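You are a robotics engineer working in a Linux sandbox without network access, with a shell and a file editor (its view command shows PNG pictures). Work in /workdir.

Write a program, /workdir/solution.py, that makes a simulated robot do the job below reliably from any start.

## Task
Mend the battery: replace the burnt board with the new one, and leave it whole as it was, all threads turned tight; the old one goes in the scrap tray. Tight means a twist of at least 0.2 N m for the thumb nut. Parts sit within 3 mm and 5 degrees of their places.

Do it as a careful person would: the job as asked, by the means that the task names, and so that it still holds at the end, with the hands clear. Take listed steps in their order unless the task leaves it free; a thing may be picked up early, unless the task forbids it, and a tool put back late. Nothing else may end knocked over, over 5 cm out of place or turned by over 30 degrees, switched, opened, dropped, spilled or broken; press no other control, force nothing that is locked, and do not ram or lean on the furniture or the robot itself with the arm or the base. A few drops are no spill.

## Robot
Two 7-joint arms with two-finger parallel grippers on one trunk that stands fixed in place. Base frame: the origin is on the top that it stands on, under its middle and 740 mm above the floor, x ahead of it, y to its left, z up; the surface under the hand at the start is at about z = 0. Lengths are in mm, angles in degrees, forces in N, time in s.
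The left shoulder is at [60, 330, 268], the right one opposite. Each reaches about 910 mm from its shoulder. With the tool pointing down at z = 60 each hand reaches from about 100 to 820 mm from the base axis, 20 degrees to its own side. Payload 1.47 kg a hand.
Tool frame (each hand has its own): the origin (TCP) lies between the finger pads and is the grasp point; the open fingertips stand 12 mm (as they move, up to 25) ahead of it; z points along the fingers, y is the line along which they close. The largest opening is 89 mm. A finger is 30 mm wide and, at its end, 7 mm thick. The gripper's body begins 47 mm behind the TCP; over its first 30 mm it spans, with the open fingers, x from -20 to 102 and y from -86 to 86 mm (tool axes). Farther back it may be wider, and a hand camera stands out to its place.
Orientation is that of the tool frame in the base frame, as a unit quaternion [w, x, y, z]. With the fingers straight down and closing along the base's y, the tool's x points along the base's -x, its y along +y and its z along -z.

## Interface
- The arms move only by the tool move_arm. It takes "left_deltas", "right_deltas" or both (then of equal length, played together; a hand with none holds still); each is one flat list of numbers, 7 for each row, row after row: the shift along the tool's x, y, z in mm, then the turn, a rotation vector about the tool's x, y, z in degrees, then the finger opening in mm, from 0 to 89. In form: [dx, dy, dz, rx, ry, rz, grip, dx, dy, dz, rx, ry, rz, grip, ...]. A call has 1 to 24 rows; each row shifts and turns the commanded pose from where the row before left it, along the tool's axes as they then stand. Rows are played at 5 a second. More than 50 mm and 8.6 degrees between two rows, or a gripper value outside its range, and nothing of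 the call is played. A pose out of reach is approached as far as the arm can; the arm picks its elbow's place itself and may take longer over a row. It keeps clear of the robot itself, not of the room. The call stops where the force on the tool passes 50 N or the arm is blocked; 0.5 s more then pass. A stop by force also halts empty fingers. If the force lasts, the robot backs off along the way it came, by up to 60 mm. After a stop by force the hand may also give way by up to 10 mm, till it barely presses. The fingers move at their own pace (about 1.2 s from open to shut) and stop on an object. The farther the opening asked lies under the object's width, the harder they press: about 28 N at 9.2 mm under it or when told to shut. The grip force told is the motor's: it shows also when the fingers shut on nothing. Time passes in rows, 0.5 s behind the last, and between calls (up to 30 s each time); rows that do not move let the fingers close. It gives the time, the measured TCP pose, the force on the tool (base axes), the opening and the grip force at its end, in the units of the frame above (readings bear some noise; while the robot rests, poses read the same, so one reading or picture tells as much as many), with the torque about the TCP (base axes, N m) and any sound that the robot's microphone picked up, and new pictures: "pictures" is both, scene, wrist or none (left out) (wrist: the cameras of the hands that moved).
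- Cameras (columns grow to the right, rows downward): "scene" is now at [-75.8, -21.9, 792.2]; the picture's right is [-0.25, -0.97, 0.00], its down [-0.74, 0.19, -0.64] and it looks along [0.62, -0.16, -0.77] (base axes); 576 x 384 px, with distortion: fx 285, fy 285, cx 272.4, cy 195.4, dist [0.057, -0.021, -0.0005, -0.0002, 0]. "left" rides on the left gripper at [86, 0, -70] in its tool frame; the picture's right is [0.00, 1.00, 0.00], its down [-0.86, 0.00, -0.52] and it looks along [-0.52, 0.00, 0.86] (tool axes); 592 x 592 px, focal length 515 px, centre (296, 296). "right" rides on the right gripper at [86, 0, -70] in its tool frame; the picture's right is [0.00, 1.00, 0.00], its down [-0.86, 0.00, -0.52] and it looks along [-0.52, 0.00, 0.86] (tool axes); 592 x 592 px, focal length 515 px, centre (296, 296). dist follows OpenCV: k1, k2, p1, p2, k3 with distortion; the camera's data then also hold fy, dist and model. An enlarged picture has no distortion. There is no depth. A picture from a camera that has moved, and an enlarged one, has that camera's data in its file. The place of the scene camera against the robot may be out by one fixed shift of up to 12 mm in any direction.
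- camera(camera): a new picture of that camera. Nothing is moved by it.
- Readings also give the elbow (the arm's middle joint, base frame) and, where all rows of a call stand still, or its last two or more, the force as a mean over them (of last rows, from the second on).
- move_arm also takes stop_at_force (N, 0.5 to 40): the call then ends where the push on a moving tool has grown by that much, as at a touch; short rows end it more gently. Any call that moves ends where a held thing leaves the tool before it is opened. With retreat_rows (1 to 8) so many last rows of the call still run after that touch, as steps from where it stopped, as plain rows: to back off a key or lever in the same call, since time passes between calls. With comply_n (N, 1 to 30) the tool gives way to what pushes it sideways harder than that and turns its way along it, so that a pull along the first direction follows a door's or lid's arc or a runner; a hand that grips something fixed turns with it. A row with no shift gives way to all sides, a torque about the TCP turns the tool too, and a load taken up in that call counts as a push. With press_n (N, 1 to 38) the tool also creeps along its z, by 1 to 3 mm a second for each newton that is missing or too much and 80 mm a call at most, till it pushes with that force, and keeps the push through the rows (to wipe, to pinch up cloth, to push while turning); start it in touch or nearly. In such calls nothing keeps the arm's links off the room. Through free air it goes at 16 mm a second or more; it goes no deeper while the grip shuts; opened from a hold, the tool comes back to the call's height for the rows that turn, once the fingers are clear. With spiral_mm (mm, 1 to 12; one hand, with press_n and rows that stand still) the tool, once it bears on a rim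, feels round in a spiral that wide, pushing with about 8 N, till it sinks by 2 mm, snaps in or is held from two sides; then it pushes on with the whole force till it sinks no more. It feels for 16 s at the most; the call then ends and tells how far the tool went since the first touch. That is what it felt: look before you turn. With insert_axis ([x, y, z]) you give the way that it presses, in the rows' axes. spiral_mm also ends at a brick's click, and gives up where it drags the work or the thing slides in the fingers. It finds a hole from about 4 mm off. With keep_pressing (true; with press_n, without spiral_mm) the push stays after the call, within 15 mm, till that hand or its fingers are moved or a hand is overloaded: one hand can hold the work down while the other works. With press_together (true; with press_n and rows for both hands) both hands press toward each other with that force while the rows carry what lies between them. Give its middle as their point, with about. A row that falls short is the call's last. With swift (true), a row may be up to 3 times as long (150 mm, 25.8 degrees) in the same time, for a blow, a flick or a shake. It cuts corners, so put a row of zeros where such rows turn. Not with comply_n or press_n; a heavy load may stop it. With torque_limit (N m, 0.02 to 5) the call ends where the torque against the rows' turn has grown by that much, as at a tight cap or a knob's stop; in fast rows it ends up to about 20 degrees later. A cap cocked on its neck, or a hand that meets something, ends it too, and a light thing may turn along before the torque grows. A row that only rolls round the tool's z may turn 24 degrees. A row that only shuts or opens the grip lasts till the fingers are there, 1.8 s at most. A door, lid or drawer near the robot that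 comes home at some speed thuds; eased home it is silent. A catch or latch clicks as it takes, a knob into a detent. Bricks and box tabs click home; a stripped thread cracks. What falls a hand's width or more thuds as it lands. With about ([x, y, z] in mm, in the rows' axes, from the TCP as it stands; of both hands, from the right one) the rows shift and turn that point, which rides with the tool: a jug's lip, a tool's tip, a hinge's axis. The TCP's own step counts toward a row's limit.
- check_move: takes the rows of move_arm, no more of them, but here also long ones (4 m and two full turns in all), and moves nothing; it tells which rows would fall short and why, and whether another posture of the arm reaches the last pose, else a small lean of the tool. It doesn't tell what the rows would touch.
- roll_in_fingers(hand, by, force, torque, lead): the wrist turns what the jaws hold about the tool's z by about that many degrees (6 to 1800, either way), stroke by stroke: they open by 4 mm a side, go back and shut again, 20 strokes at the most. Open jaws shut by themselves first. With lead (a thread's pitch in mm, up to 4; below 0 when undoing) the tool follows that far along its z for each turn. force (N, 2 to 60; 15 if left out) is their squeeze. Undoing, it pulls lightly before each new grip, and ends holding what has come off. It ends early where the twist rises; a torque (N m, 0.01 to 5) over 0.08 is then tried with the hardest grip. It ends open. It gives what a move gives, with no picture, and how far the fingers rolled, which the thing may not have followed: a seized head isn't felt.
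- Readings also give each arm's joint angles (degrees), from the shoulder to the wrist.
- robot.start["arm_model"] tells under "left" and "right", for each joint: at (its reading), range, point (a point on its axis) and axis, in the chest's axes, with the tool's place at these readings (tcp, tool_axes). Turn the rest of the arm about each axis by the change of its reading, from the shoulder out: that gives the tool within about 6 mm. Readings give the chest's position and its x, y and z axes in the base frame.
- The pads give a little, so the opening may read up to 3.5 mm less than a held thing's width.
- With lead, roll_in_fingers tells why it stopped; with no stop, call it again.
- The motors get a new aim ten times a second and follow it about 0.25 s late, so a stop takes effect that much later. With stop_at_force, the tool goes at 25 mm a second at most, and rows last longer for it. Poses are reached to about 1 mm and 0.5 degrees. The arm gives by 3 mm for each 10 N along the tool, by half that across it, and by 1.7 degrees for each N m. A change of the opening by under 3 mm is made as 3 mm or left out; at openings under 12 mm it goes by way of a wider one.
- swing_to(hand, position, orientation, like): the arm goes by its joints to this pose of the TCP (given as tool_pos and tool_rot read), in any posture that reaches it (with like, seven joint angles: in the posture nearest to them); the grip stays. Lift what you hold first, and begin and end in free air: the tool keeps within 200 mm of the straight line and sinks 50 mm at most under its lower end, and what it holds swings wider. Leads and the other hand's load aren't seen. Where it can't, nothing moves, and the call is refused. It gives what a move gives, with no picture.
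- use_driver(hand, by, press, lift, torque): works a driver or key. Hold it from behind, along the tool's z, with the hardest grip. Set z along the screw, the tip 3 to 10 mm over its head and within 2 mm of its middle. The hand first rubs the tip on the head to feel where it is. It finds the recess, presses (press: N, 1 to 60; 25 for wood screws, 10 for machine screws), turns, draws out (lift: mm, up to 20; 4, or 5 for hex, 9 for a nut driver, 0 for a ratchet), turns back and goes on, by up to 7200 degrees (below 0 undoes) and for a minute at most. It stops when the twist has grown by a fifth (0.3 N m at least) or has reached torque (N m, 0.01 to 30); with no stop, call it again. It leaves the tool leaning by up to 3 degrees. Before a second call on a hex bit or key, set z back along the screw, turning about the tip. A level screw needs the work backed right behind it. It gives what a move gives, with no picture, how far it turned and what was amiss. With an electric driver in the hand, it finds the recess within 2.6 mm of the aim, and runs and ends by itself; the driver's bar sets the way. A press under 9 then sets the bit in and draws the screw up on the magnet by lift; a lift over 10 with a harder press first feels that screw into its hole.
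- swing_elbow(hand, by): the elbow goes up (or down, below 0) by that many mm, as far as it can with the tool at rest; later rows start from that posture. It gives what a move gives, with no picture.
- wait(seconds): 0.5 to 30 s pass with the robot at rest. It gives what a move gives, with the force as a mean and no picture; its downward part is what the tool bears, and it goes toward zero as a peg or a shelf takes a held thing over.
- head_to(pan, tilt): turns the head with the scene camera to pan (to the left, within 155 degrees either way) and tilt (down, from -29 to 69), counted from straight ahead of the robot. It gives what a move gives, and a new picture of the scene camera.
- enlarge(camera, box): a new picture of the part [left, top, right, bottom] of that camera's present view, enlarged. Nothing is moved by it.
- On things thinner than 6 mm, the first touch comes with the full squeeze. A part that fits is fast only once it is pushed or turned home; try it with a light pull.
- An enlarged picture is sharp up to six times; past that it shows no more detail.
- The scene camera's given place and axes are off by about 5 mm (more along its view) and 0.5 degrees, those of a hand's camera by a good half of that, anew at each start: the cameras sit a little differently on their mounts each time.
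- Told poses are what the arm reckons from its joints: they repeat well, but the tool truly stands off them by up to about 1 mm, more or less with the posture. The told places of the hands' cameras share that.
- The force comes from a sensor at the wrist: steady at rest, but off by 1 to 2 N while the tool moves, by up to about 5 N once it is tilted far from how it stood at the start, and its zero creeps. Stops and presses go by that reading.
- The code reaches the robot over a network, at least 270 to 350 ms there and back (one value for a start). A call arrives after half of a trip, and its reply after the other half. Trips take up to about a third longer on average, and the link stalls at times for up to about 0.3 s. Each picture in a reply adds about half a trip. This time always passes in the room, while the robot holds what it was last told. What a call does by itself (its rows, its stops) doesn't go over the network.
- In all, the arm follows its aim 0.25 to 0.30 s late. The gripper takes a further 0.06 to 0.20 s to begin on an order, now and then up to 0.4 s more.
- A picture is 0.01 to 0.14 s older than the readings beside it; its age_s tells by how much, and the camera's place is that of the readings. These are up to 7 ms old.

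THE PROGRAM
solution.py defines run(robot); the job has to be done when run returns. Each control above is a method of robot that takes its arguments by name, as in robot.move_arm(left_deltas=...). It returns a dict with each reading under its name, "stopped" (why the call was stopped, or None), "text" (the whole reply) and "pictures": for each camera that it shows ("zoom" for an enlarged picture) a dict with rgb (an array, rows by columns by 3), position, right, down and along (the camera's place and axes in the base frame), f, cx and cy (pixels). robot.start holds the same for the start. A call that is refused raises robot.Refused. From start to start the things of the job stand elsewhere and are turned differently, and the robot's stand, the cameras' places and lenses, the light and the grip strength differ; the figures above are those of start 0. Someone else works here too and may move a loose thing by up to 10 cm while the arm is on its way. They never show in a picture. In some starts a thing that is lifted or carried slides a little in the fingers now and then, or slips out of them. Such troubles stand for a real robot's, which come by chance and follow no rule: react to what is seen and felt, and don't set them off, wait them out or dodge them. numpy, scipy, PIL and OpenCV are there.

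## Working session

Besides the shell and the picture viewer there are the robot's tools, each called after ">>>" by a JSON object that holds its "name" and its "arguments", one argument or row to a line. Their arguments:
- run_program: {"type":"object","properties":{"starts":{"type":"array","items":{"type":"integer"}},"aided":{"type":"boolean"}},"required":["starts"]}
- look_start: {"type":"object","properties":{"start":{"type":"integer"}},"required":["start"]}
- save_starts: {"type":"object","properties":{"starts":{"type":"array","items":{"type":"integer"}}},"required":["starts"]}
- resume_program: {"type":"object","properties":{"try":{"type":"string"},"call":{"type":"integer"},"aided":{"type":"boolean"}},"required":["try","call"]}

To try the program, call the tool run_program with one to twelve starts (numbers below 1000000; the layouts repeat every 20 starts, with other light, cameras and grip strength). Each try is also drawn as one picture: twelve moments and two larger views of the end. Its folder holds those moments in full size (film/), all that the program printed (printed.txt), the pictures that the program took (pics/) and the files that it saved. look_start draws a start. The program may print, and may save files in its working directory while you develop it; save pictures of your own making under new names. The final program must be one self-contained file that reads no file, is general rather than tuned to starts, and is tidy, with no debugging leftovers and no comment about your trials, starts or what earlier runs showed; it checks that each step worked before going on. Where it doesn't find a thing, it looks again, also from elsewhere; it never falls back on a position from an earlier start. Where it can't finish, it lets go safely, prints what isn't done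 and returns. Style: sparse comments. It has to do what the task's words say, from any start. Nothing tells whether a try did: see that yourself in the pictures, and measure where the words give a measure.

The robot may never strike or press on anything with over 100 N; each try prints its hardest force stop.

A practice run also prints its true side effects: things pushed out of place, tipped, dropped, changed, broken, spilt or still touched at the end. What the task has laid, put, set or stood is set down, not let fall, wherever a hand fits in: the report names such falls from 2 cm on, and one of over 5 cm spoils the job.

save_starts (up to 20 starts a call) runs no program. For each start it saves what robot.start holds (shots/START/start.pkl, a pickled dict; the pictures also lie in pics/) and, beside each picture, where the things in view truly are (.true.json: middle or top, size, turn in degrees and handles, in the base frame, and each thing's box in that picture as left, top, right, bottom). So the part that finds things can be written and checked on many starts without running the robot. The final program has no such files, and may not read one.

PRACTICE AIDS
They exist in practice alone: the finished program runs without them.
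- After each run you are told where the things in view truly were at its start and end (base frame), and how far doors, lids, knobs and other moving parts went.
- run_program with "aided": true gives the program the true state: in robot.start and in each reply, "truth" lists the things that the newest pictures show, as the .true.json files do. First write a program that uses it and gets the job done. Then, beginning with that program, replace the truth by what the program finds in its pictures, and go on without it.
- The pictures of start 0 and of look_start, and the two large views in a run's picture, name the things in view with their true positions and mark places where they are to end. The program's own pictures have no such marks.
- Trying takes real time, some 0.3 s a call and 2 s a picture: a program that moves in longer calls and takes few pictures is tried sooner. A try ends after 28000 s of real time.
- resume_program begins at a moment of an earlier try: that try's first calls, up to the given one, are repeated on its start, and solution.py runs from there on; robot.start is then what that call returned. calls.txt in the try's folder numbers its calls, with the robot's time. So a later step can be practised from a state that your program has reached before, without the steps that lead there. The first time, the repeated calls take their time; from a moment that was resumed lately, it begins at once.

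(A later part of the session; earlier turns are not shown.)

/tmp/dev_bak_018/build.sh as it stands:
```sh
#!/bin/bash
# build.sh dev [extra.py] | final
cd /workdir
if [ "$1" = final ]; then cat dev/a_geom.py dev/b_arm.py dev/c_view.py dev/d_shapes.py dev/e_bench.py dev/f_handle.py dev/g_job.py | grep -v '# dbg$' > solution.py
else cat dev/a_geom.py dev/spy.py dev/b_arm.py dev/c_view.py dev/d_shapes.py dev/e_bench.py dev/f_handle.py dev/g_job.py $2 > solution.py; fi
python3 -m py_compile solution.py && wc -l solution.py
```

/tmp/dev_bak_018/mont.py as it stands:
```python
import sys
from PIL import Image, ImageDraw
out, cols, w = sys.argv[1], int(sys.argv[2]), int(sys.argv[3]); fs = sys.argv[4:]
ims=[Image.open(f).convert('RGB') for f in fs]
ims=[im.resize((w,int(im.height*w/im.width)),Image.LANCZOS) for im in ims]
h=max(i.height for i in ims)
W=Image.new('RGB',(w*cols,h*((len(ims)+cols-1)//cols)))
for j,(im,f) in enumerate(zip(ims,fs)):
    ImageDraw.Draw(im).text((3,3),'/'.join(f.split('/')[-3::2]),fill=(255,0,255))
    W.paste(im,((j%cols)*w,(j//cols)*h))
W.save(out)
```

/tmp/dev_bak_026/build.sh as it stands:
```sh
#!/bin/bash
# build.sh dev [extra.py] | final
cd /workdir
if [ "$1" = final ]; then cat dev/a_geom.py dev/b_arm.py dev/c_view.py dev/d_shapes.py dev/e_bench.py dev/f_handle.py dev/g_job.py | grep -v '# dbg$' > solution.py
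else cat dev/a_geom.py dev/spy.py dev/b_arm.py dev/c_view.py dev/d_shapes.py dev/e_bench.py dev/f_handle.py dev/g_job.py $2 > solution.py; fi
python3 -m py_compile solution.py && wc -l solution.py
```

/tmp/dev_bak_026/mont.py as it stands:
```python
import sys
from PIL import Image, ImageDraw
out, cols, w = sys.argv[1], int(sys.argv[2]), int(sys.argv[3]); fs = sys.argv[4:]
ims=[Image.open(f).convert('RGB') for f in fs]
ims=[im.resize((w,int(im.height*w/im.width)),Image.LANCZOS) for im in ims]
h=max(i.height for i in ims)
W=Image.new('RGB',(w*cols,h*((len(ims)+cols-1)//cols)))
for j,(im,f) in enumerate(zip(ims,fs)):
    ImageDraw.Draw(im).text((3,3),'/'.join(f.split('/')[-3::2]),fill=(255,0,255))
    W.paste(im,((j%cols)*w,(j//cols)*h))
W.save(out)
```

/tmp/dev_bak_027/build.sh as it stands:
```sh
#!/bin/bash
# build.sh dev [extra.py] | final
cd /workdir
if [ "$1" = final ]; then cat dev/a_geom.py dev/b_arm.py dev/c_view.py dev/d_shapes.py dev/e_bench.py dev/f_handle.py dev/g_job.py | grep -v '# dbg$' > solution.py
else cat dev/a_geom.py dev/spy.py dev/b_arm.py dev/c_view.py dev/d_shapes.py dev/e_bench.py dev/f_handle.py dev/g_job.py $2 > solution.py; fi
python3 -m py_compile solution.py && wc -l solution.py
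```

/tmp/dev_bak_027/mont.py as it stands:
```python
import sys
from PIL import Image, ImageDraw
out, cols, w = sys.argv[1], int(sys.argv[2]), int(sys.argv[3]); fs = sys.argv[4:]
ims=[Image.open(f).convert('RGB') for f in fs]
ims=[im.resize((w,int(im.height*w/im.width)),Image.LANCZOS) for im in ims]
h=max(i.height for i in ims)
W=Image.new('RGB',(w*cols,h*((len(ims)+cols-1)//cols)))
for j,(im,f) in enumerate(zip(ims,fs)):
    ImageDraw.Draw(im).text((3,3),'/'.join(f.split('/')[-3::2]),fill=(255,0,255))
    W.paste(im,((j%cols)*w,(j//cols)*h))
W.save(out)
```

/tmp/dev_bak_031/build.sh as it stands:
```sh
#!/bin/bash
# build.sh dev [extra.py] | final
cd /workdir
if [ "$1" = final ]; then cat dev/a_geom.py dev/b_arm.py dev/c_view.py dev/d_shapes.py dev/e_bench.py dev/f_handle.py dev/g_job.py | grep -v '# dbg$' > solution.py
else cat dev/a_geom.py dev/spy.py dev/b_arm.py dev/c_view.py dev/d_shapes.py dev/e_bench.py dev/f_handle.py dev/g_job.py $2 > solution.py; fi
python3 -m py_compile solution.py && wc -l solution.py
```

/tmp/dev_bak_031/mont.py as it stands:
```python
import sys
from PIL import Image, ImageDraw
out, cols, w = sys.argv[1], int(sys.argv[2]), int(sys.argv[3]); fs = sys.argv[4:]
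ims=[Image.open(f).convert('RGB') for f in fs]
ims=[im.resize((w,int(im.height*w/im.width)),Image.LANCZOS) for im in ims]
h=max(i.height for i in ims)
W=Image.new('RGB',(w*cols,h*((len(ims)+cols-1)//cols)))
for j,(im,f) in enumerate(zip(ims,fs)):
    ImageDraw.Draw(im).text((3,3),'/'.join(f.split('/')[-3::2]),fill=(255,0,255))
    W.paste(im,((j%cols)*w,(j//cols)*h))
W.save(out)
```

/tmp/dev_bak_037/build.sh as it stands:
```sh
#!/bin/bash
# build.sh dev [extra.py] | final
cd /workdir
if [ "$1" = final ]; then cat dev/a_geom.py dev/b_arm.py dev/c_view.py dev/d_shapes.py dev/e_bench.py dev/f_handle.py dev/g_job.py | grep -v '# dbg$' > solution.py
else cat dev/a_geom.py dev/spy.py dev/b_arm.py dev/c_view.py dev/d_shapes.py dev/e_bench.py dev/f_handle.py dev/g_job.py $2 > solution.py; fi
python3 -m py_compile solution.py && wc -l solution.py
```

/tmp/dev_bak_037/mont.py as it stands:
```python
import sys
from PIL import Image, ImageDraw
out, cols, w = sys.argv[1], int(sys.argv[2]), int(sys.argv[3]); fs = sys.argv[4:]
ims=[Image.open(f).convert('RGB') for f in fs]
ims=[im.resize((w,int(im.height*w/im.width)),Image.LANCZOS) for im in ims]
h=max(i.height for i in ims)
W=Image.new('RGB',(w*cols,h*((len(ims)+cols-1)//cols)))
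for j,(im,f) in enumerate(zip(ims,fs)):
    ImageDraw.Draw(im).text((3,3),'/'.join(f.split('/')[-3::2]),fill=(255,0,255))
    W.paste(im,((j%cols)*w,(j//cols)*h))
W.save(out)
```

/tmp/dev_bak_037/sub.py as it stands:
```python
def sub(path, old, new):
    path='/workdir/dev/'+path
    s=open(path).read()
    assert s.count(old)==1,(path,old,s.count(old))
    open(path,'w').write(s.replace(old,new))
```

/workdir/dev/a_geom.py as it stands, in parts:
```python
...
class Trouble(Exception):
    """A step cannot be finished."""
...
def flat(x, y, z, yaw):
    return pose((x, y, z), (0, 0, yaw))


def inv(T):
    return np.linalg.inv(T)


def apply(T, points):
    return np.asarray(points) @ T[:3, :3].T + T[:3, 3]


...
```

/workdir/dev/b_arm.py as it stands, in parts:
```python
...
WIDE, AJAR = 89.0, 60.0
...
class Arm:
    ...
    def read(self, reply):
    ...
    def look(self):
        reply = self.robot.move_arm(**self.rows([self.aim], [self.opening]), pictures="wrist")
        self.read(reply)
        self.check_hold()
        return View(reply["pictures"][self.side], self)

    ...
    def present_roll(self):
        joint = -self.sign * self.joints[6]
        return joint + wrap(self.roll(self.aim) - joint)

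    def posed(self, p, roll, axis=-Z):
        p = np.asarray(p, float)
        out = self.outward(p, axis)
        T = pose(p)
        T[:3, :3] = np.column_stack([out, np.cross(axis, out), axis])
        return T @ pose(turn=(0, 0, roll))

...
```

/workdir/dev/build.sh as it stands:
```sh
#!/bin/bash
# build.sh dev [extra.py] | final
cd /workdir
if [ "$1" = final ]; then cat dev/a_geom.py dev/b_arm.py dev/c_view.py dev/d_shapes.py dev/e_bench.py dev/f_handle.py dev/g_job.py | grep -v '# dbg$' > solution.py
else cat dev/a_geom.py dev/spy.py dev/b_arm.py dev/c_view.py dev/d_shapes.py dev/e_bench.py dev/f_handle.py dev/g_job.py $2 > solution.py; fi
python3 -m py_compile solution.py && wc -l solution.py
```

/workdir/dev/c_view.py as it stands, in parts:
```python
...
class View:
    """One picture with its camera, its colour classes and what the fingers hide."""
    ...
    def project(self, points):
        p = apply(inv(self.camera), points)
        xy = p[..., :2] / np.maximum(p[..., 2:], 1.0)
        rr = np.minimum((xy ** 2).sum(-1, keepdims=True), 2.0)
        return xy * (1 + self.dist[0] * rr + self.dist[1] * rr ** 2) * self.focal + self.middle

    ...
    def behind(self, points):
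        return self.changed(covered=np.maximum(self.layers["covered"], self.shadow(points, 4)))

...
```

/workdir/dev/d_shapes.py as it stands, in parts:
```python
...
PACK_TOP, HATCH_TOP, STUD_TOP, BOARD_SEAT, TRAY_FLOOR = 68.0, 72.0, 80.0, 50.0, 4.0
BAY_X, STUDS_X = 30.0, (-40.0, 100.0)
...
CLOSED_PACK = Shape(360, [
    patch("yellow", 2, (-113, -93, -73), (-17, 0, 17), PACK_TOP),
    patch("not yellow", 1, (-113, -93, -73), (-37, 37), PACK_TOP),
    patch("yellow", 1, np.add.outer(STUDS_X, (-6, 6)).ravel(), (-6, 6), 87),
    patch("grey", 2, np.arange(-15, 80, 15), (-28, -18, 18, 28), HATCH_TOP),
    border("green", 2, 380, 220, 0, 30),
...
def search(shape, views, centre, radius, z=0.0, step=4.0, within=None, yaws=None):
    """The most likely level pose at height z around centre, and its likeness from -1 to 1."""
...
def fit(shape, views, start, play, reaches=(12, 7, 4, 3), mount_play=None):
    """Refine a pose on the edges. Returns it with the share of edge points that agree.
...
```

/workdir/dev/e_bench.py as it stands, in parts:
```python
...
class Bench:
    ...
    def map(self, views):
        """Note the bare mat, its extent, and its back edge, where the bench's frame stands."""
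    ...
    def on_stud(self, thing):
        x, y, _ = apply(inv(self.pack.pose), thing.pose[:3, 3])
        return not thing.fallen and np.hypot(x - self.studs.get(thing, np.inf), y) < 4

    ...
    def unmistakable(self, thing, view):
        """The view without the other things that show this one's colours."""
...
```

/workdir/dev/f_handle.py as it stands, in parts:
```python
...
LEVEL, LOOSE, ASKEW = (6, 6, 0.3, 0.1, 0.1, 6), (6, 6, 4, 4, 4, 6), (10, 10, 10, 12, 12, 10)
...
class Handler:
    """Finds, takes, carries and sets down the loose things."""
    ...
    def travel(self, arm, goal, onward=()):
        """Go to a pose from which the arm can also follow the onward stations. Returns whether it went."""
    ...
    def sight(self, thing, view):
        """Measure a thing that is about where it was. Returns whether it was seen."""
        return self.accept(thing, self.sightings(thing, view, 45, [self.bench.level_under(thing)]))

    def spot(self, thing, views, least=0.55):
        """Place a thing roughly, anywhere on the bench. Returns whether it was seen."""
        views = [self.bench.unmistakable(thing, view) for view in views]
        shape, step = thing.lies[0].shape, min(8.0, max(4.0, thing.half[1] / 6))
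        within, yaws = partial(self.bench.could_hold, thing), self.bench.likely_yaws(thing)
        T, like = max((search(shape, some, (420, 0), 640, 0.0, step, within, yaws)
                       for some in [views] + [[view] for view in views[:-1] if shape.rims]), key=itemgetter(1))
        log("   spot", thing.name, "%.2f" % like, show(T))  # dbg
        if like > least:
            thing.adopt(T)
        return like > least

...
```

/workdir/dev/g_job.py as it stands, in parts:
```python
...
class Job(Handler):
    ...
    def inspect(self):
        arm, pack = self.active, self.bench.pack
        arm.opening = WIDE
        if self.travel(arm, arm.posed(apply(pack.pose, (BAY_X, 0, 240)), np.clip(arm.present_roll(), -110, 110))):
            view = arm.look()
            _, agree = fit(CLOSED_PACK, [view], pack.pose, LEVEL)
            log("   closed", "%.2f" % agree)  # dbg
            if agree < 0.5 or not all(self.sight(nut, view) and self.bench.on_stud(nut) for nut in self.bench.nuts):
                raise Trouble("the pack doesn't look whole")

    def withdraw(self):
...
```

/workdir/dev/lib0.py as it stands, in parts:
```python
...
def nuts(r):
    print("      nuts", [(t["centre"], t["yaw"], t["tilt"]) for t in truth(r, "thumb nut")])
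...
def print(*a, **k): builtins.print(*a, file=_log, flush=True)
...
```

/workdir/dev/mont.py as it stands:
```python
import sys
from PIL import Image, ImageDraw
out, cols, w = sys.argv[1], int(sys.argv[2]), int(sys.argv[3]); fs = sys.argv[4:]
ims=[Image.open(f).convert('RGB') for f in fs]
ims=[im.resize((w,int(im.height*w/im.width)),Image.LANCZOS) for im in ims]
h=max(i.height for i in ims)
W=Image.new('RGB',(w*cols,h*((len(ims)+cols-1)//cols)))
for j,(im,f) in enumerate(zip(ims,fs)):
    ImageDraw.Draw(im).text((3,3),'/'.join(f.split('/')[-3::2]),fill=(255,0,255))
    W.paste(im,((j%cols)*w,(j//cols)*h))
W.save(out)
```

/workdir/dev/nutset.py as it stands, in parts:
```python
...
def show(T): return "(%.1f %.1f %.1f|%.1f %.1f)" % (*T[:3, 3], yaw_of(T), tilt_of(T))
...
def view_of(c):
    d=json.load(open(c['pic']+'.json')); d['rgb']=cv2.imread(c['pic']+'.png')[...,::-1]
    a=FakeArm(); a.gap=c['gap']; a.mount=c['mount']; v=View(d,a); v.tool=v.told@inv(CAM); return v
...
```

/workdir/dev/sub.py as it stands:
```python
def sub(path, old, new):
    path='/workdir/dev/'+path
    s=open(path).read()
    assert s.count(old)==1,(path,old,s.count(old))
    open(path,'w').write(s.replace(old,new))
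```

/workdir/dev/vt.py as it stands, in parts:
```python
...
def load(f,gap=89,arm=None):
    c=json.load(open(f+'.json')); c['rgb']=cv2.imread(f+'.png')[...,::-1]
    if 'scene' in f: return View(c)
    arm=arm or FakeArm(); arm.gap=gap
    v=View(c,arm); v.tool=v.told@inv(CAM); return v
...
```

View /workdir/tmp/m1.png

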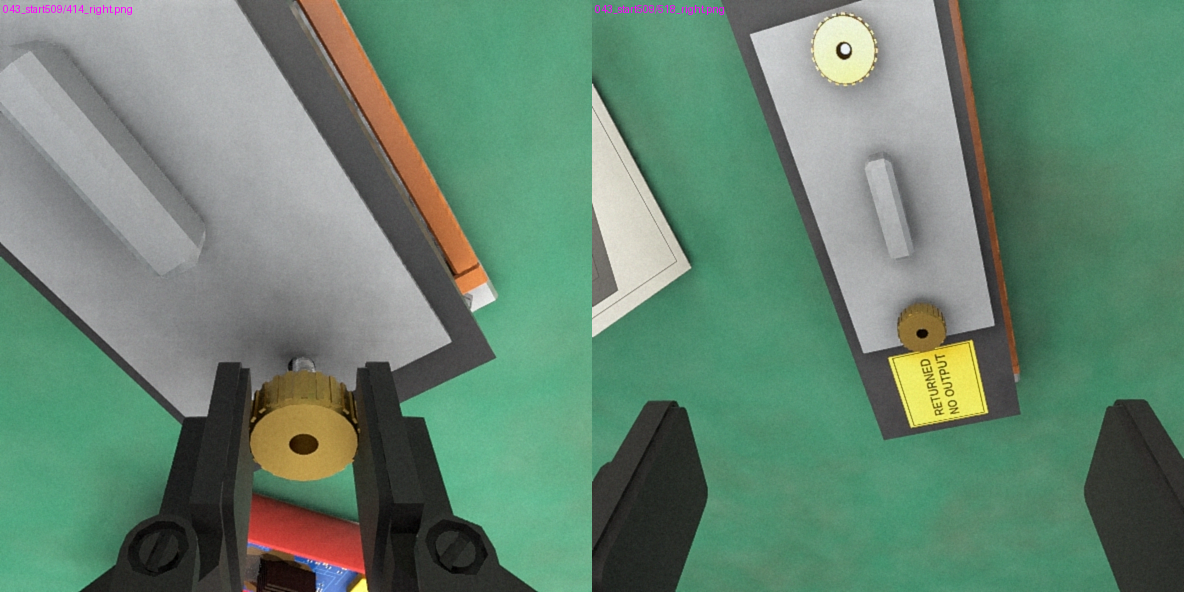

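```bash
cd /workdir && cat dev/vt.py | head -70; cat dev/nutset.py | head -70; cat runs/043_start509/pics/518_right.json
```

```text
"""offline helpers"""
import sys,json,glob,pickle,os,time
os.chdir('/workdir'); sys.path.insert(0,'dev')
for f in ('a_geom','b_arm','c_view','d_shapes'):
    if os.path.exists(f'dev/{f}.py'): exec(compile(open(f'dev/{f}.py').read(),f,'exec'))
from table import truth
np.set_printoptions(precision=2,suppress=True,linewidth=200)
CAM=pose((86,0,-70)); CAM[:3,:3]=Rotation.from_matrix(np.array([[0,1,0],[-.8565,0,-.516],[-.516,0,.8565]]).T).as_matrix()
class FakeArm:
    def __init__(s): s.mount=np.eye(4); s.gap=89; s.tool=np.eye(4)
def load(f,gap=89,arm=None):
    c=json.load(open(f+'.json')); c['rgb']=cv2.imread(f+'.png')[...,::-1]
    if 'scene' in f: return View(c)
    arm=arm or FakeArm(); arm.gap=gap
    v=View(c,arm); v.tool=v.told@inv(CAM); return v
def classes(v):
    o=np.zeros_like(v.rgb)
    for k,c in dict(green=(0,160,0),yellow=(255,255,0),blue=(0,0,255),red=(255,0,0),grey=(170,170,170)).items(): o+=v.layers[k][...,None]*c
    return np.clip(o,0,255).astype('u1')
def sheet(ims,cols,w,out='tmp/a.png'):
    ims=[cv2.resize(np.uint8(i),(w,int(w*i.shape[0]/i.shape[1])),interpolation=cv2.INTER_AREA) for i in ims]
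    h=max(i.shape[0] for i in ims); ims=[np.pad(i,((0,h-i.shape[0]),(0,0),(0,0))) for i in ims]
    while len(ims)%cols: ims.append(ims[0]*0)
    cv2.imwrite(out,np.vstack([np.hstack(ims[j:j+cols]) for j in range(0,len(ims),cols)])[...,::-1])
def show(T): return '(%.2f %.2f %.2f | yaw %.2f tilt %.2f)'%(*T[:3,3],yaw_of(T),tilt_of(T))
def draw(v,shape,T,k=1,reach=3):
    o=cv2.resize(np.uint8(v.rgb),None,fx=k,fy=k,interpolation=cv2.INTER_CUBIC)
    for rim in shape.rims:
        for p in v.project(apply(T,rim.points)): cv2.circle(o,tuple(np.int32((p+.5)*k)),0,(0,255,255),-1)
        P,f,a,n=edge_points(v,T,rim,reach)
        for p,m in zip(f,((v.project(apply(T,P))-f)*a).sum(1)): cv2.circle(o,tuple(np.int32((p+.5)*k)),1,(255,0,255) if abs(m)<1 else (255,0,0),-1)
    return o
def resid(views,shape,T):
    for rim in shape.rims:
        out=[]
        for v in views:
            P,f,a,n=edge_points(v,T,rim,3); m=-((v.project(apply(T,P))-f)*a).sum(1)
            out.append('%3d/%3d %5.2f±%.2f'%(len(m),n,np.median(m),np.std(m)) if len(m) else '      -           ')
        print('  %-10s'%rim.layer,*out)
def sides(views,rim,T,reach=5):
    """edge offsets in mm, by outward normal"""
    for v in views:
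        P,f,a,n=edge_points(v,T,rim,reach)
        if not len(P): continue
        idx=[np.argmin(norm(rim.points[:,:2]-p[:2])) for p in P]; N=rim.normals[idx]
        p0=v.project(apply(T,P)); k=((v.project(apply(T,P+.1*N))-p0)*a).sum(1)/.1; d=((f-p0)*a).sum(1)/k
        print('   ',*['%s %5.2f(%2d)'%(nm,np.median(d[N@e>.7]),(N@e>.7).sum()) if (N@e>.7).sum()>2 else nm+'    -     ' for nm,e in (('-x',-X),('+x',X),('-y',-Y),('+y',Y))])
"""offline: every picture in which a nut was sighted, with truth; scores Handler.sightings on them"""
import sys,os,re,glob,json,pickle,time
os.chdir('/workdir')
src=''.join(open(f'dev/{f}.py').read() for f in 'a_geom b_arm c_view d_shapes e_bench f_handle g_job'.split())
VERB=os.environ.get('V')
def log(*a):
    if VERB: print(*a)
exec(compile(src,'sol','exec'))
def show(T): return "(%.1f %.1f %.1f|%.1f %.1f)" % (*T[:3, 3], yaw_of(T), tilt_of(T))
np.set_printoptions(precision=2,suppress=True,linewidth=200)
CAM=pose((86,0,-70)); CAM[:3,:3]=Rotation.from_matrix(np.array([[0,1,0],[-.8565,0,-.516],[-.516,0,.8565]]).T).as_matrix()
nums=lambda s:[float(x) for x in re.findall(r'-?\d+\.?\d*(?:e-?\d+)?',s)]
class FakeArm:
    def __init__(s): s.mount=np.eye(4); s.gap=89; s.tool=np.eye(4)
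def cases(run):
    pics=[p[:-4] for p in sorted(glob.glob(run+'/pics/*.png'))][3:]
    mounts={}; packs={}; nuts=[]; k=-1; out=[]; cur=None
    for l in open(run+'/log.txt'):
        if l.startswith('#'):
            cur=None
            if "'pictures'" in l or ' head_ ' in l:
                k+=1; g=re.search(r'gap([\d.]+)',l)
                cur=dict(pic=pics[k],gap=float(g[1]) if g else 89,call=l.split()[0])
        elif l.startswith('   calibrated'):
            n=nums(l); s=l.split()[1]; mounts[s]=pose(n[6:9],n[9:12]); packs[s]=flat(n[0],n[1],0,n[3])
        elif l.startswith('      T'):
            for m in re.findall(r'\(thumbn,([^)]*)\)',l): nuts.append(nums(m))
        elif l.startswith('   seen thumb') and cur and 'scene' not in cur['pic'] and 'False' not in l:
            n=nums(l); s=cur['pic'].split('_')[-1]
            if s not in mounts: continue
            near=[t for t in nuts if np.hypot(t[0]-n[1],t[1]-n[2])<45]
            if not near: continue
            out.append(dict(cur,mount=mounts[s],pack=packs[s],truth=near[-1],old=n)); cur=None
    return out
def view_of(c):
    d=json.load(open(c['pic']+'.json')); d['rgb']=cv2.imread(c['pic']+'.png')[...,::-1]
    a=FakeArm(); a.gap=c['gap']; a.mount=c['mount']; v=View(d,a); v.tool=v.told@inv(CAM); return v
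def score(c):
    h=Handler.__new__(Handler); h.bench=b=Bench([]); b.pack.pose=c['pack']; b.hatch.pose=c['pack']@flat(BAY_X,0,PACK_TOP,0)
    for t in (b.old,b.new): t.pose=c['pack']@flat(BAY_X,0,50,0)
    b.tray.pose=flat(-900,0,0,0); t=c['truth']; nut=b.nuts[int(apply(inv(c['pack']),t[:3])[0]>30)]
    lie=0 if t[4]<45 else 1 if t[4]>135 else 2; z=t[2]-(12.7 if lie==2 else 7.5)
    nut.pose=flat(t[0]+8,t[1]-6,z,0); v=view_of(c); t0=time.time()
    if not v.in_sight(np.array([t[:3]]),25)[0]: return None
    found=h.sightings(nut,v,45,b.levels(nut) if z>30 else [0.0])
    if not found: return (lie,-1,0,99,99,0,'%s %s none'%(c['pic'],t))
    q,T,L=max(found,key=itemgetter(0)); i=[l is L for l in nut.lies].index(True)
    other=max([f[0] for f in found if f[2] is not nut.lies[lie]],default=0); own=max([f[0] for f in found if f[2] is nut.lies[lie]],default=0)
    mid=apply(T,(2.2,0,12.7) if i==2 else (0,0,7.5)); e=norm(mid[:2]-t[:2]); dz=T[2,3]-z
    dy=wrap(yaw_of(T)-t[3]-90) if i==2 else 0
    return (lie,i,q,e,dz,own-other,'%-38s %s true %d got %d q %.2f margin %.2f err %.1f dz %.1f dyaw %.0f  %.1fs'%(c['pic'][5:],t,lie,i,q,own-other,e,dz,dy,time.time()-t0))
if __name__=='__main__':
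    from multiprocessing import Pool
    runs=[r for p in sys.argv[1:] for r in sorted(glob.glob('runs/'+p+'*')) if os.path.isdir(r+'/pics') and os.listdir(r+'/pics')]
    cs=[c for r in runs for c in cases(r)]
    with Pool(os.cpu_count()) as p: res=[r for r in p.map(score,cs) if r]
    for lie in range(3):
        rs=[r for r in res if r[0]==lie]; bad=[r for r in rs if r[1]!=lie or r[2]<0.7 or r[3]>3 or abs(r[4])>3 or r[5]<0.08]
        print('lie',lie,'n',len(rs),'wrong',sum(r[1]!=lie for r in rs),'odd',len(bad),'median q %.2f margin %.2f'%(np.median([r[2] for r in rs]),np.median([r[5] for r in rs])))
        for r in (rs if os.environ.get('ALL')==str(lie) else bad[:14]): print('  ',r[-1])
{"position": [651.4, -62.2, 310.3], "right": [-0.2465, -0.9692, 0.0022], "down": [-0.831, 0.2125, 0.5141], "along": [-0.4987, 0.1249, -0.8577], "f": 515.4, "cx": 296.0, "cy": 296.0, "age_s": 0.026}
```

```bash
cd /workdir && python3 - <<'E'
import re,glob,numpy as np
rows=[]
for f in sorted(glob.glob('runs/*/log.txt')):
    L=open(f).read().split('\n')
    for i,l in enumerate(L):
        if l.strip()=='MISSING thumb nut':
            j=i-1
            while not L[j].startswith('#'): j-=1
            m=re.search(r'p\[([-\d.]+),([-\d.]+),([-\d.]+)\].*gap([\d.]+)',L[j])
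            if not m or float(m[4])>20: continue
            p=np.array([float(m[k]) for k in (1,2,3)])
            if 'left the tool' not in L[j] and 'left the tool' not in L[j+1] and 'left the tool' not in ''.join(L[i:i+4]): continue
            end=None
            for l2 in L[i:i+60]:
                m2=re.search(r'seen thumb nut ([\d.]+) \(([-\d.]+) ([-\d.]+) ([-\d.]+)\|.*\) (\d)',l2)
                if m2 and float(m2[1])>0.7: end=np.array([float(m2[k]) for k in (2,3,4)]); lie=m2[5]; break
            print(f[5:18], p, end, None if end is None else (int(np.hypot(*(end-p)[:2])), lie), 'thud' in L[j])
E
```

```text
018_start17/l [181.2  24.  114.1] None None False
018_start5/lo [ 459.2 -158.9   82.1] None None False
021_start116/ [ 540.7 -159.2   41.4] [ 5.417e+02 -1.576e+02  1.000e-01] (1, '0') False
024_start107/ [360.3 120.1 130.5] [342.5 131.9  -0. ] (21, '0') True
024_start107/ [ 106.6 -133.4  150.5] [ 127.5 -124.3   -0. ] (22, '2') True
026_start107/ [322.   51.5 158.9] [3.38e+02 7.73e+01 1.00e-01] (30, '0') True
026_start107/ [ 259.2 -189.9  123.4] [ 258.6 -190.8   80. ] (1, '0') False
027_start114/ [280.4 280.7  47.4] [280.1 279.6   0. ] (1, '0') False
027_start116/ [634.2 -90.  150.7] [ 511.5 -157.1   -0. ] (139, '2') False
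031_start144/ [262.   48.9 154.7] [286.2  26.6  80. ] (32, '1') False
031_start144/ [264.3 227.2 157.1] [263.6 246.2   0. ] (19, '0') True
031_start201/ [301.2 -80.5  45.8] [301.7 -81.3   0. ] (0, '0') False
032_start131/ [282.9  80.1 154.2] [280.4  48.4   0. ] (31, '0') True
032_start204/ [326.4 -12.9 153.3] [451.8 -16.7   0. ] (125, '0') True
033_start131/ [262.5 302.1 127.2] [260.3 300.4  76.2] (2, '0') False
034_start224/ [337.8 -27.2 159.6] [345.9 -37.3   0. ] (12, '0') True
034_start235/ [ 379.7 -219.4   82.7] [ 422.7 -216.3    0. ] (43, '1') False
034_start235/ [ 417.9 -225.3   82.9] [ 423.7 -217.3    0. ] (9, '1') False
034_start235/ [391.3 193.5  82.1] [395.7 189.8   0. ] (5, '0') False
038_start409/ [ 540.  -159.8   82.6] [ 493.5 -160.6   -0. ] (46, '0') False
038_start409/ [ 496.  -221.5   82.7] [ 470.1 -263.     0. ] (48, '1') False
039_start315/ [343.8  99.7 151.4] [3.341e+02 8.980e+01 1.000e-01] (13, '0') True
039_start315/ [333.9  90.8  86.4] [331.6  90.5   0. ] (2, '0') False
039_start315/ [380.6 139.7  47.1] [379.  140.1   0. ] (1, '0') False
041_start341/ [298.9 -80.1 130.8] [ 290.3 -175.     0. ] (95, '1') False
041_start341/ [300.4 136.3 149.7] [267.2 213.2   0. ] (83, '1') True
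041_start345/ [ 539.7 -160.1   44. ] [ 5.425e+02 -1.611e+02  1.000e-01] (2, '0') False
042_start377/ [ 190.3 -114.3  157.4] [ 1.860e+02 -1.151e+02  1.000e-01] (4, '0') True
```

```bash
cd /workdir && cat > tmp/insp.py <<'E'
import sys; sys.path.insert(0,'dev')
import os; os.environ['V']='1'
from nutset import *
import nutset
c=dict(pic='runs/043_start509/pics/518_right',gap=89,mount=np.eye(4))
v=view_of(c)
T,a=fit(CLOSED_PACK,[v],flat(539,-40,0,0),(8,8,4,1,1,3),(16,10,6,4,3))
print(show(T),a)
# fold the pack's offset into the mount
P=flat(539,-40,0,0); v.arm.mount=inv(v.told)@P@inv(T)@v.told
print(fit(CLOSED_PACK,[v],P,LEVEL)[1])
h=Handler.__new__(Handler); h.bench=b=Bench([]); b.pack.pose=P; b.hatch.pose=P@flat(BAY_X,0,PACK_TOP,0)
for t in (b.old,b.new): t.pose=P@flat(BAY_X,0,50,0)
b.tray.pose=flat(-900,0,0,0)
for nut,x in b.studs.items(): nut.pose=P@flat(x,0,HATCH_TOP,0)
for nut in b.nuts: print(h.sight(nut,v), b.on_stud(nut))
px=v.project(apply(P,np.array([[100,8.5,87],[108,0,87],[92,0,87],[-40,8.5,87]])))
print([v.rgb[int(y),int(x)] for x,y in px])
E
python3 tmp/insp.py
```

```text
(534.4 -41.3 0.3|0.3 0.2) 0.8926940639269406
0.8926940639269406
   sight thumb nut 0 (496.0 -40.0 72.0|0.0 0.0) (499.0 -40.0 72.0|-0.0 0.0) 0.86 0.94
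   sight thumb nut 0 (496.0 -40.0 72.0|0.0 0.0) (497.6 -40.7 71.3|-0.1 4.5) 0.84 1.00
   sight thumb nut 1 (496.0 -40.0 72.0|0.0 0.0) (499.1 -39.9 72.0|0.0 0.0) 0.61 0.94
   sight thumb nut 1 (496.0 -40.0 72.0|0.0 0.0) (498.8 -40.3 77.6|0.0 12.8) 0.72 1.00
   sight thumb nut 2 (497.0 -39.0 72.0|4.4 0.0) (502.6 -39.9 71.9|0.9 0.0) 0.48 0.41
   sight thumb nut 2 (497.0 -39.0 72.0|4.4 0.0) (501.6 -41.5 69.1|-2.3 8.3) 0.51 0.34
   sight thumb nut 2 (513.0 -45.0 72.0|108.5 0.0) (505.0 -46.7 72.0|99.4 0.0) 0.16 0.56
   sight thumb nut 2 (513.0 -45.0 72.0|108.5 0.0) (508.8 -47.4 76.2|112.7 3.1) 0.26 0.43
   sight thumb nut 2 (499.0 -51.0 72.0|120.0 0.0) (497.6 -47.0 72.0|112.7 0.0) 0.27 0.49
   sight thumb nut 2 (499.0 -51.0 72.0|120.0 0.0) (498.7 -48.7 70.2|115.1 4.2) 0.20 0.67
   sight thumb nut 2 (513.0 -38.0 72.0|-122.7 0.0) (506.7 -35.4 72.0|-124.9 0.0) 0.18 0.56
   sight thumb nut 2 (513.0 -38.0 72.0|-122.7 0.0) (508.2 -34.2 74.7|-128.3 3.2) 0.27 0.57
   sight thumb nut 2 (513.0 -35.0 72.0|-98.0 0.0) (504.8 -34.4 72.0|-95.5 0.0) 0.16 0.55
   sight thumb nut 2 (513.0 -35.0 72.0|-98.0 0.0) (506.0 -37.2 69.5|-91.5 9.2) 0.21 0.73
   sight thumb nut 2 (497.0 -43.0 72.0|-7.1 0.0) (502.4 -40.9 72.0|-12.2 0.0) 0.51 0.32
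   sight thumb nut 2 (497.0 -43.0 72.0|-7.1 0.0) (504.9 -41.1 74.2|-14.6 7.7) 0.52 0.37
   sight thumb nut 0 (499.0 -40.0 74.0|0.0 0.0) (499.0 -40.0 72.1|-0.0 0.0) 0.86 0.94
   seen thumb nut 0.96 (499.0 -40.0 72.1|-0.0 0.0) 0
True True
   sight thumb nut 0 (639.0 -40.0 74.0|0.0 0.0) (639.6 -40.6 79.2|-0.0 0.0) 0.98 -0.03
   seen thumb nut 0.22 (639.6 -40.6 79.2|-0.0 0.0) 0
False True
[array([232.11, 237.21, 197.22], dtype=float32), array([236.9 , 241.19, 210.69], dtype=float32), array([235.77, 242.4 , 179.08], dtype=float32), array([140.85, 113.54,  56.33], dtype=float32)]
```

```bash
cd /workdir && p=runs/043_start500/pics; python3 dev/mont.py tmp/m1.png 6 260 $(for n in 293 296 299 302 305 309 312 313 316 320 324 327 328 335 338 341 344 348 352 357 360 365 368 372 375 378 381 385 389 392 395 398 401 406 410 413 416 419 422 425 426 429; do echo $p/${n}_right.png; done)
```

```text
(no output)
```

View /workdir/tmp/m1.png

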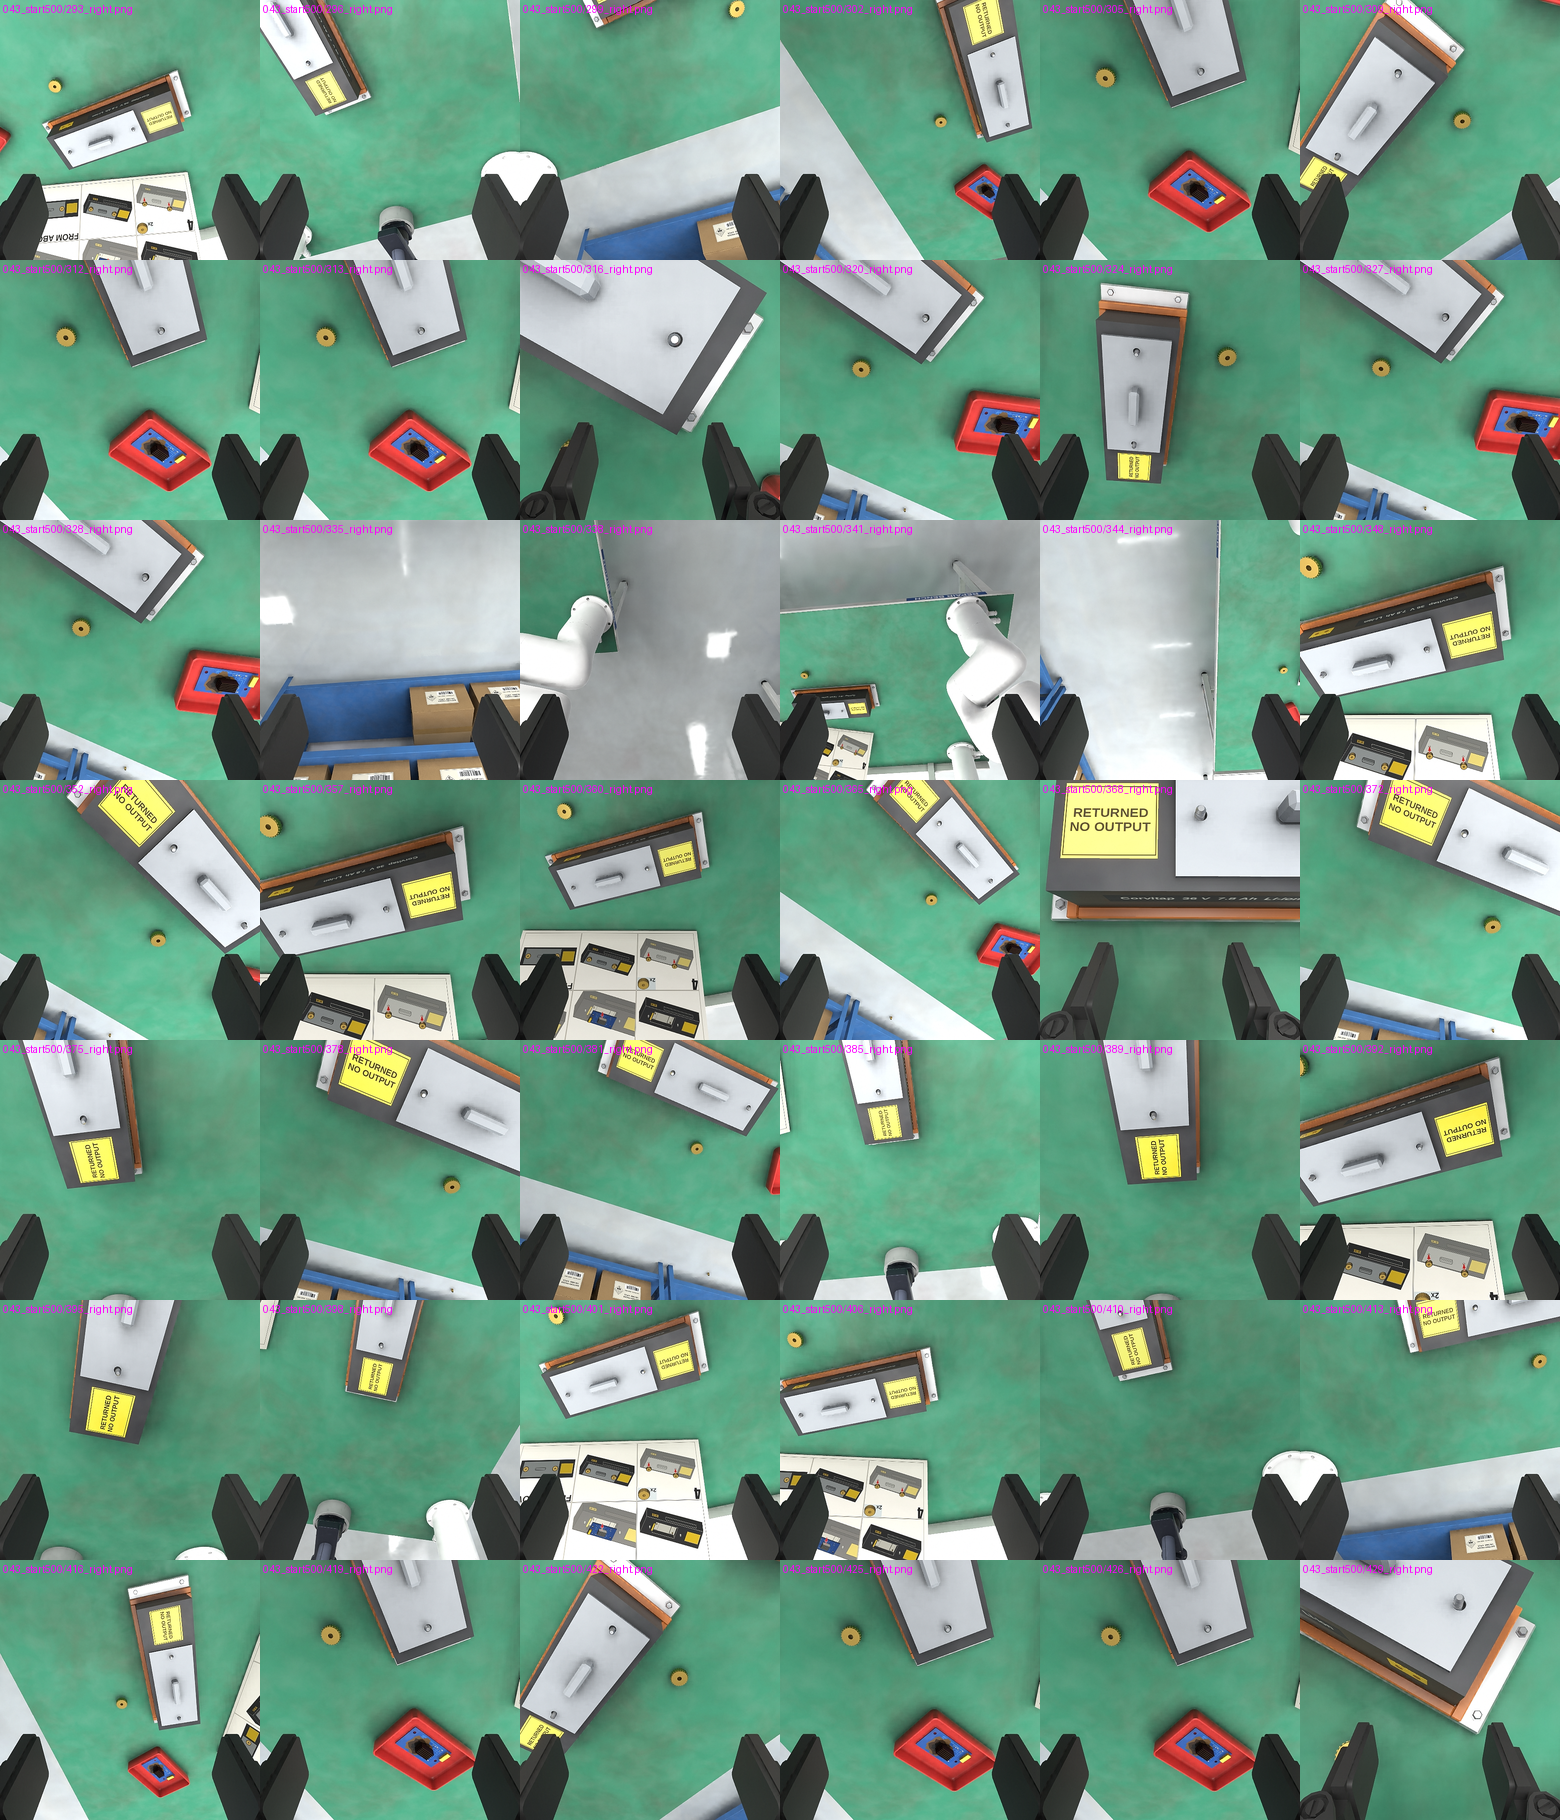

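```bash
cd /workdir && cat > tmp/spot.py <<'E'
import sys; sys.path.insert(0,'dev')
import os; os.environ['V']='1'
from nutset import *
def V(n):
    f='runs/043_start500/pics/'+n
    if 'scene' in n:
        d=json.load(open(f+'.json')); d['rgb']=cv2.imread(f+'.png')[...,::-1]; return View(d)
    return view_of(dict(pic=f,gap=89,mount=np.eye(4)))
class A: shoulder=np.array([60,-330,268.])
P=flat(540,-40,0,0)
h=Handler.__new__(Handler); h.bench=b=Bench([A]); b.pack.pose=P; b.hatch.pose=P@flat(BAY_X,0,PACK_TOP,0)
b.new.pose=P@flat(BAY_X,0,50,0); b.old.pose=flat(873,-109,4,26); b.tray.pose=flat(873,-109,0,27); b.leaflet.pose=flat(661,206,0,-16)
b.map([V('000_scene'),V('001_scene'),V('003_scene')])
sets=[['288_scene'],['293_right','296_right','299_right','302_right','288_scene'],['329_scene'],['335_right','338_right','341_right','344_right','329_scene'],['386_scene'],['406_right','410_right','413_right','416_right','386_scene'],['442_scene']]
for other in (flat(621,-160,0,0),flat(-500,0,0,0)):
  print('other nut at',other[:2,3])
  for cover in (0,1):
    print(' cover',cover)
    for s in sets:
        b.nuts[1].pose=other; b.nuts[0].pose=flat(500,-100,0,0)
        vs=[V(n) for n in s]
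        if cover: vs=[v.behind(apply(P,b.pack.hull)) for v in vs]
        h.spot(b.nuts[0],vs,0.45)
E
python3 tmp/spot.py
```

```text
other nut at [ 621. -160.]
 cover 0
   spot thumb nut 0.44 (428.0 -8.0 0.0|0.0 0.0)
   spot thumb nut 0.61 (664.0 -88.0 0.0|0.0 0.0)
   spot thumb nut 0.67 (484.0 -64.0 0.0|0.0 0.0)
   spot thumb nut 0.60 (488.0 -76.0 0.0|0.0 0.0)
   spot thumb nut 0.66 (484.0 -56.0 0.0|0.0 0.0)
   spot thumb nut 0.41 (652.0 -76.0 0.0|0.0 0.0)
   spot thumb nut 0.51 (432.0 -4.0 0.0|0.0 0.0)
 cover 1
   spot thumb nut 0.21 (424.0 168.0 0.0|0.0 0.0)
   spot thumb nut 0.31 (624.0 -156.0 0.0|0.0 0.0)
   spot thumb nut 0.19 (588.0 -148.0 0.0|0.0 0.0)
   spot thumb nut 0.21 (-36.0 -56.0 0.0|0.0 0.0)
   spot thumb nut 0.29 (432.0 -100.0 0.0|0.0 0.0)
   spot thumb nut 0.29 (620.0 -156.0 0.0|0.0 0.0)
   spot thumb nut 0.21 (424.0 168.0 0.0|0.0 0.0)
other nut at [-500.    0.]
 cover 0
   spot thumb nut 0.81 (628.0 -172.0 0.0|0.0 0.0)
   spot thumb nut 1.00 (624.0 -152.0 0.0|0.0 0.0)
   spot thumb nut 0.93 (632.0 -172.0 0.0|0.0 0.0)
   spot thumb nut 0.90 (632.0 -160.0 0.0|0.0 0.0)
   spot thumb nut 0.66 (484.0 -56.0 0.0|0.0 0.0)
   spot thumb nut 1.00 (624.0 -152.0 0.0|0.0 0.0)
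   spot thumb nut 0.88 (632.0 -172.0 0.0|0.0 0.0)
 cover 1
   spot thumb nut 0.81 (628.0 -172.0 0.0|0.0 0.0)
   spot thumb nut 1.00 (624.0 -152.0 0.0|0.0 0.0)
   spot thumb nut 0.93 (632.0 -172.0 0.0|0.0 0.0)
   spot thumb nut 0.90 (632.0 -160.0 0.0|0.0 0.0)
   spot thumb nut 0.79 (632.0 -172.0 0.0|0.0 0.0)
   spot thumb nut 1.00 (624.0 -152.0 0.0|0.0 0.0)
   spot thumb nut 0.88 (632.0 -172.0 0.0|0.0 0.0)
```

```bash
cd /workdir/dev && cp -r /workdir/dev /tmp/dev_bak_043 && python3 - <<'E'
from sub import sub
sub('f_handle.py','''        views = [self.bench.unmistakable(thing, view) for view in views]
        shape, step''','''        views, pack = [self.bench.unmistakable(thing, view) for view in views], self.bench.pack
        if thing in self.bench.nuts:  # the pack has yellow marks
            views = [view.behind(apply(pack.pose, pack.hull)) for view in views]
        shape, step''')
sub('g_job.py','''        arm, pack = self.active, self.bench.pack
        arm.opening = WIDE
        if self.travel(arm, arm.posed(apply(pack.pose, (BAY_X, 0, 240)), np.clip(arm.present_roll(), -110, 110))):
            view = arm.look()
            _, agree = fit(CLOSED_PACK, [view], pack.pose, LEVEL)
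            log("   closed", "%.2f" % agree)  # dbg
            if agree < 0.5 or not all(self.sight(nut, view) and self.bench.on_stud(nut) for nut in self.bench.nuts):
                raise Trouble("the pack doesn't look whole")
''','''        """Look the pack over, from other sides as well where glare hides a nut."""
        arm, bench, unseen = self.active, self.bench, self.bench.nuts
        arm.opening = WIDE
        for roll in (np.clip(arm.present_roll(), -110, 110), -90, 90, 0):
            if self.travel(arm, arm.posed(apply(bench.pack.pose, (BAY_X, 0, 240)), roll)):
                view = arm.look()
                _, agree = fit(CLOSED_PACK, [view], bench.pack.pose, LEVEL)
                log("   closed", "%.2f" % agree)  # dbg
                unseen = [nut for nut in unseen if not (agree > 0.5 and self.sight(nut, view) and bench.on_stud(nut))]
                if not unseen:
                    return
        raise Trouble("the pack isn't seen to be whole")
''')
E
cd /workdir && python3 - <<'E'
import re,glob,numpy as np
for f in sorted(glob.glob('runs/*/log.txt')):
    L=open(f).read().split('\n')
    for i,l in enumerate(L):
        m0=re.match(r'\s+MISSING (hatch|burnt board|new board)',l)
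        if m0:
            j=i-1
            while not L[j].startswith('#'): j-=1
            m=re.search(r'p\[([-\d.]+),([-\d.]+),([-\d.]+)\].*gap([\d.]+)',L[j])
            if not m or float(m[4])>10: continue
            p=np.array([float(m[k]) for k in (1,2,3)])
            end=None
            for l2 in L[i:i+80]:
                m2=re.search(r'seen %s ([\d.]+) (\(.*\))'%m0[1],l2)
                if m2 and float(m2[1])>0.7: end=m2[2]; break
            print(f[5:18], m0[1], p, end)
E
```

```text
024_start104/ hatch [274.6 132.2 152.7] (274.0 96.5 68.7|133.7 0.1)
025_start107/ hatch [294.2 -33.1 152.5] (355.1 -81.9 -0.0|89.5 0.0)
027_start119/ hatch [319.  -87.6 152.4] (362.9 -21.5 -0.0|90.4 0.0)
027_start137/ hatch [399.3 200.9 177.6] (401.1 204.5 -0.1|0.9 0.0)
031_start116/ hatch [570.4 -39.5 152.9] (554.7 -31.0 77.5|0.2 15.4)
031_start144/ burnt board [259.8 -19.9  98.6] (260.0 -20.4 50.3|-90.1 0.0)
031_start203/ hatch [379.3 221.1  86.4] (379.0 220.5 -0.0|118.5 0.0)
033_start131/ hatch [442.1  -6.4 269.9] (460.9 -37.2 -0.0|-0.3 0.0)
033_start131/ hatch [460.7 -37.7  85.2] (460.2 -32.4 -0.1|-1.7 0.0)
033_start212/ hatch [233.2 169.3 153.1] (219.3 220.0 0.2|32.3 0.0)
034_start234/ burnt board [ 255.9 -190.3  134.1] (234.7 -144.5 19.8|-91.4 21.1)
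038_start417/ hatch [ 261.3 -170.   153.6] (261.5 -169.9 74.7|91.1 4.3)
038_start417/ new board [203.6 218.8  84.6] (202.6 210.5 0.5|38.3 0.0)
039_start302/ burnt board [260.5 -71.   98.7] (260.5 -71.5 50.3|-89.6 0.0)
039_start315/ hatch [259.7 -70.5 153.9] (259.7 -70.8 68.2|90.4 0.1)
041_start340/ burnt board [563.9 -41.4 103.7] (569.1 -40.9 50.2|0.2 0.0)
041_start341/ hatch [160.5 -18.8 153.3] (167.7 -23.3 77.7|90.1 15.6)
041_start341/ burnt board [159.5 -19.8  99.4] (159.4 -18.8 50.2|-90.0 0.0)
041_start356/ new board [569.1 -39.1  92.3] (570.5 -39.6 50.2|0.2 0.0)
042_start342/ hatch [339.2 238.8  99.2] (339.1 244.4 0.0|-0.8 0.0)
042_start347/ hatch [307.   18.8 152. ] (353.4 -52.1 3.9|89.9 6.0)
```

```bash
cd /workdir && dev/build.sh dev
```

```text
1769 solution.py
```

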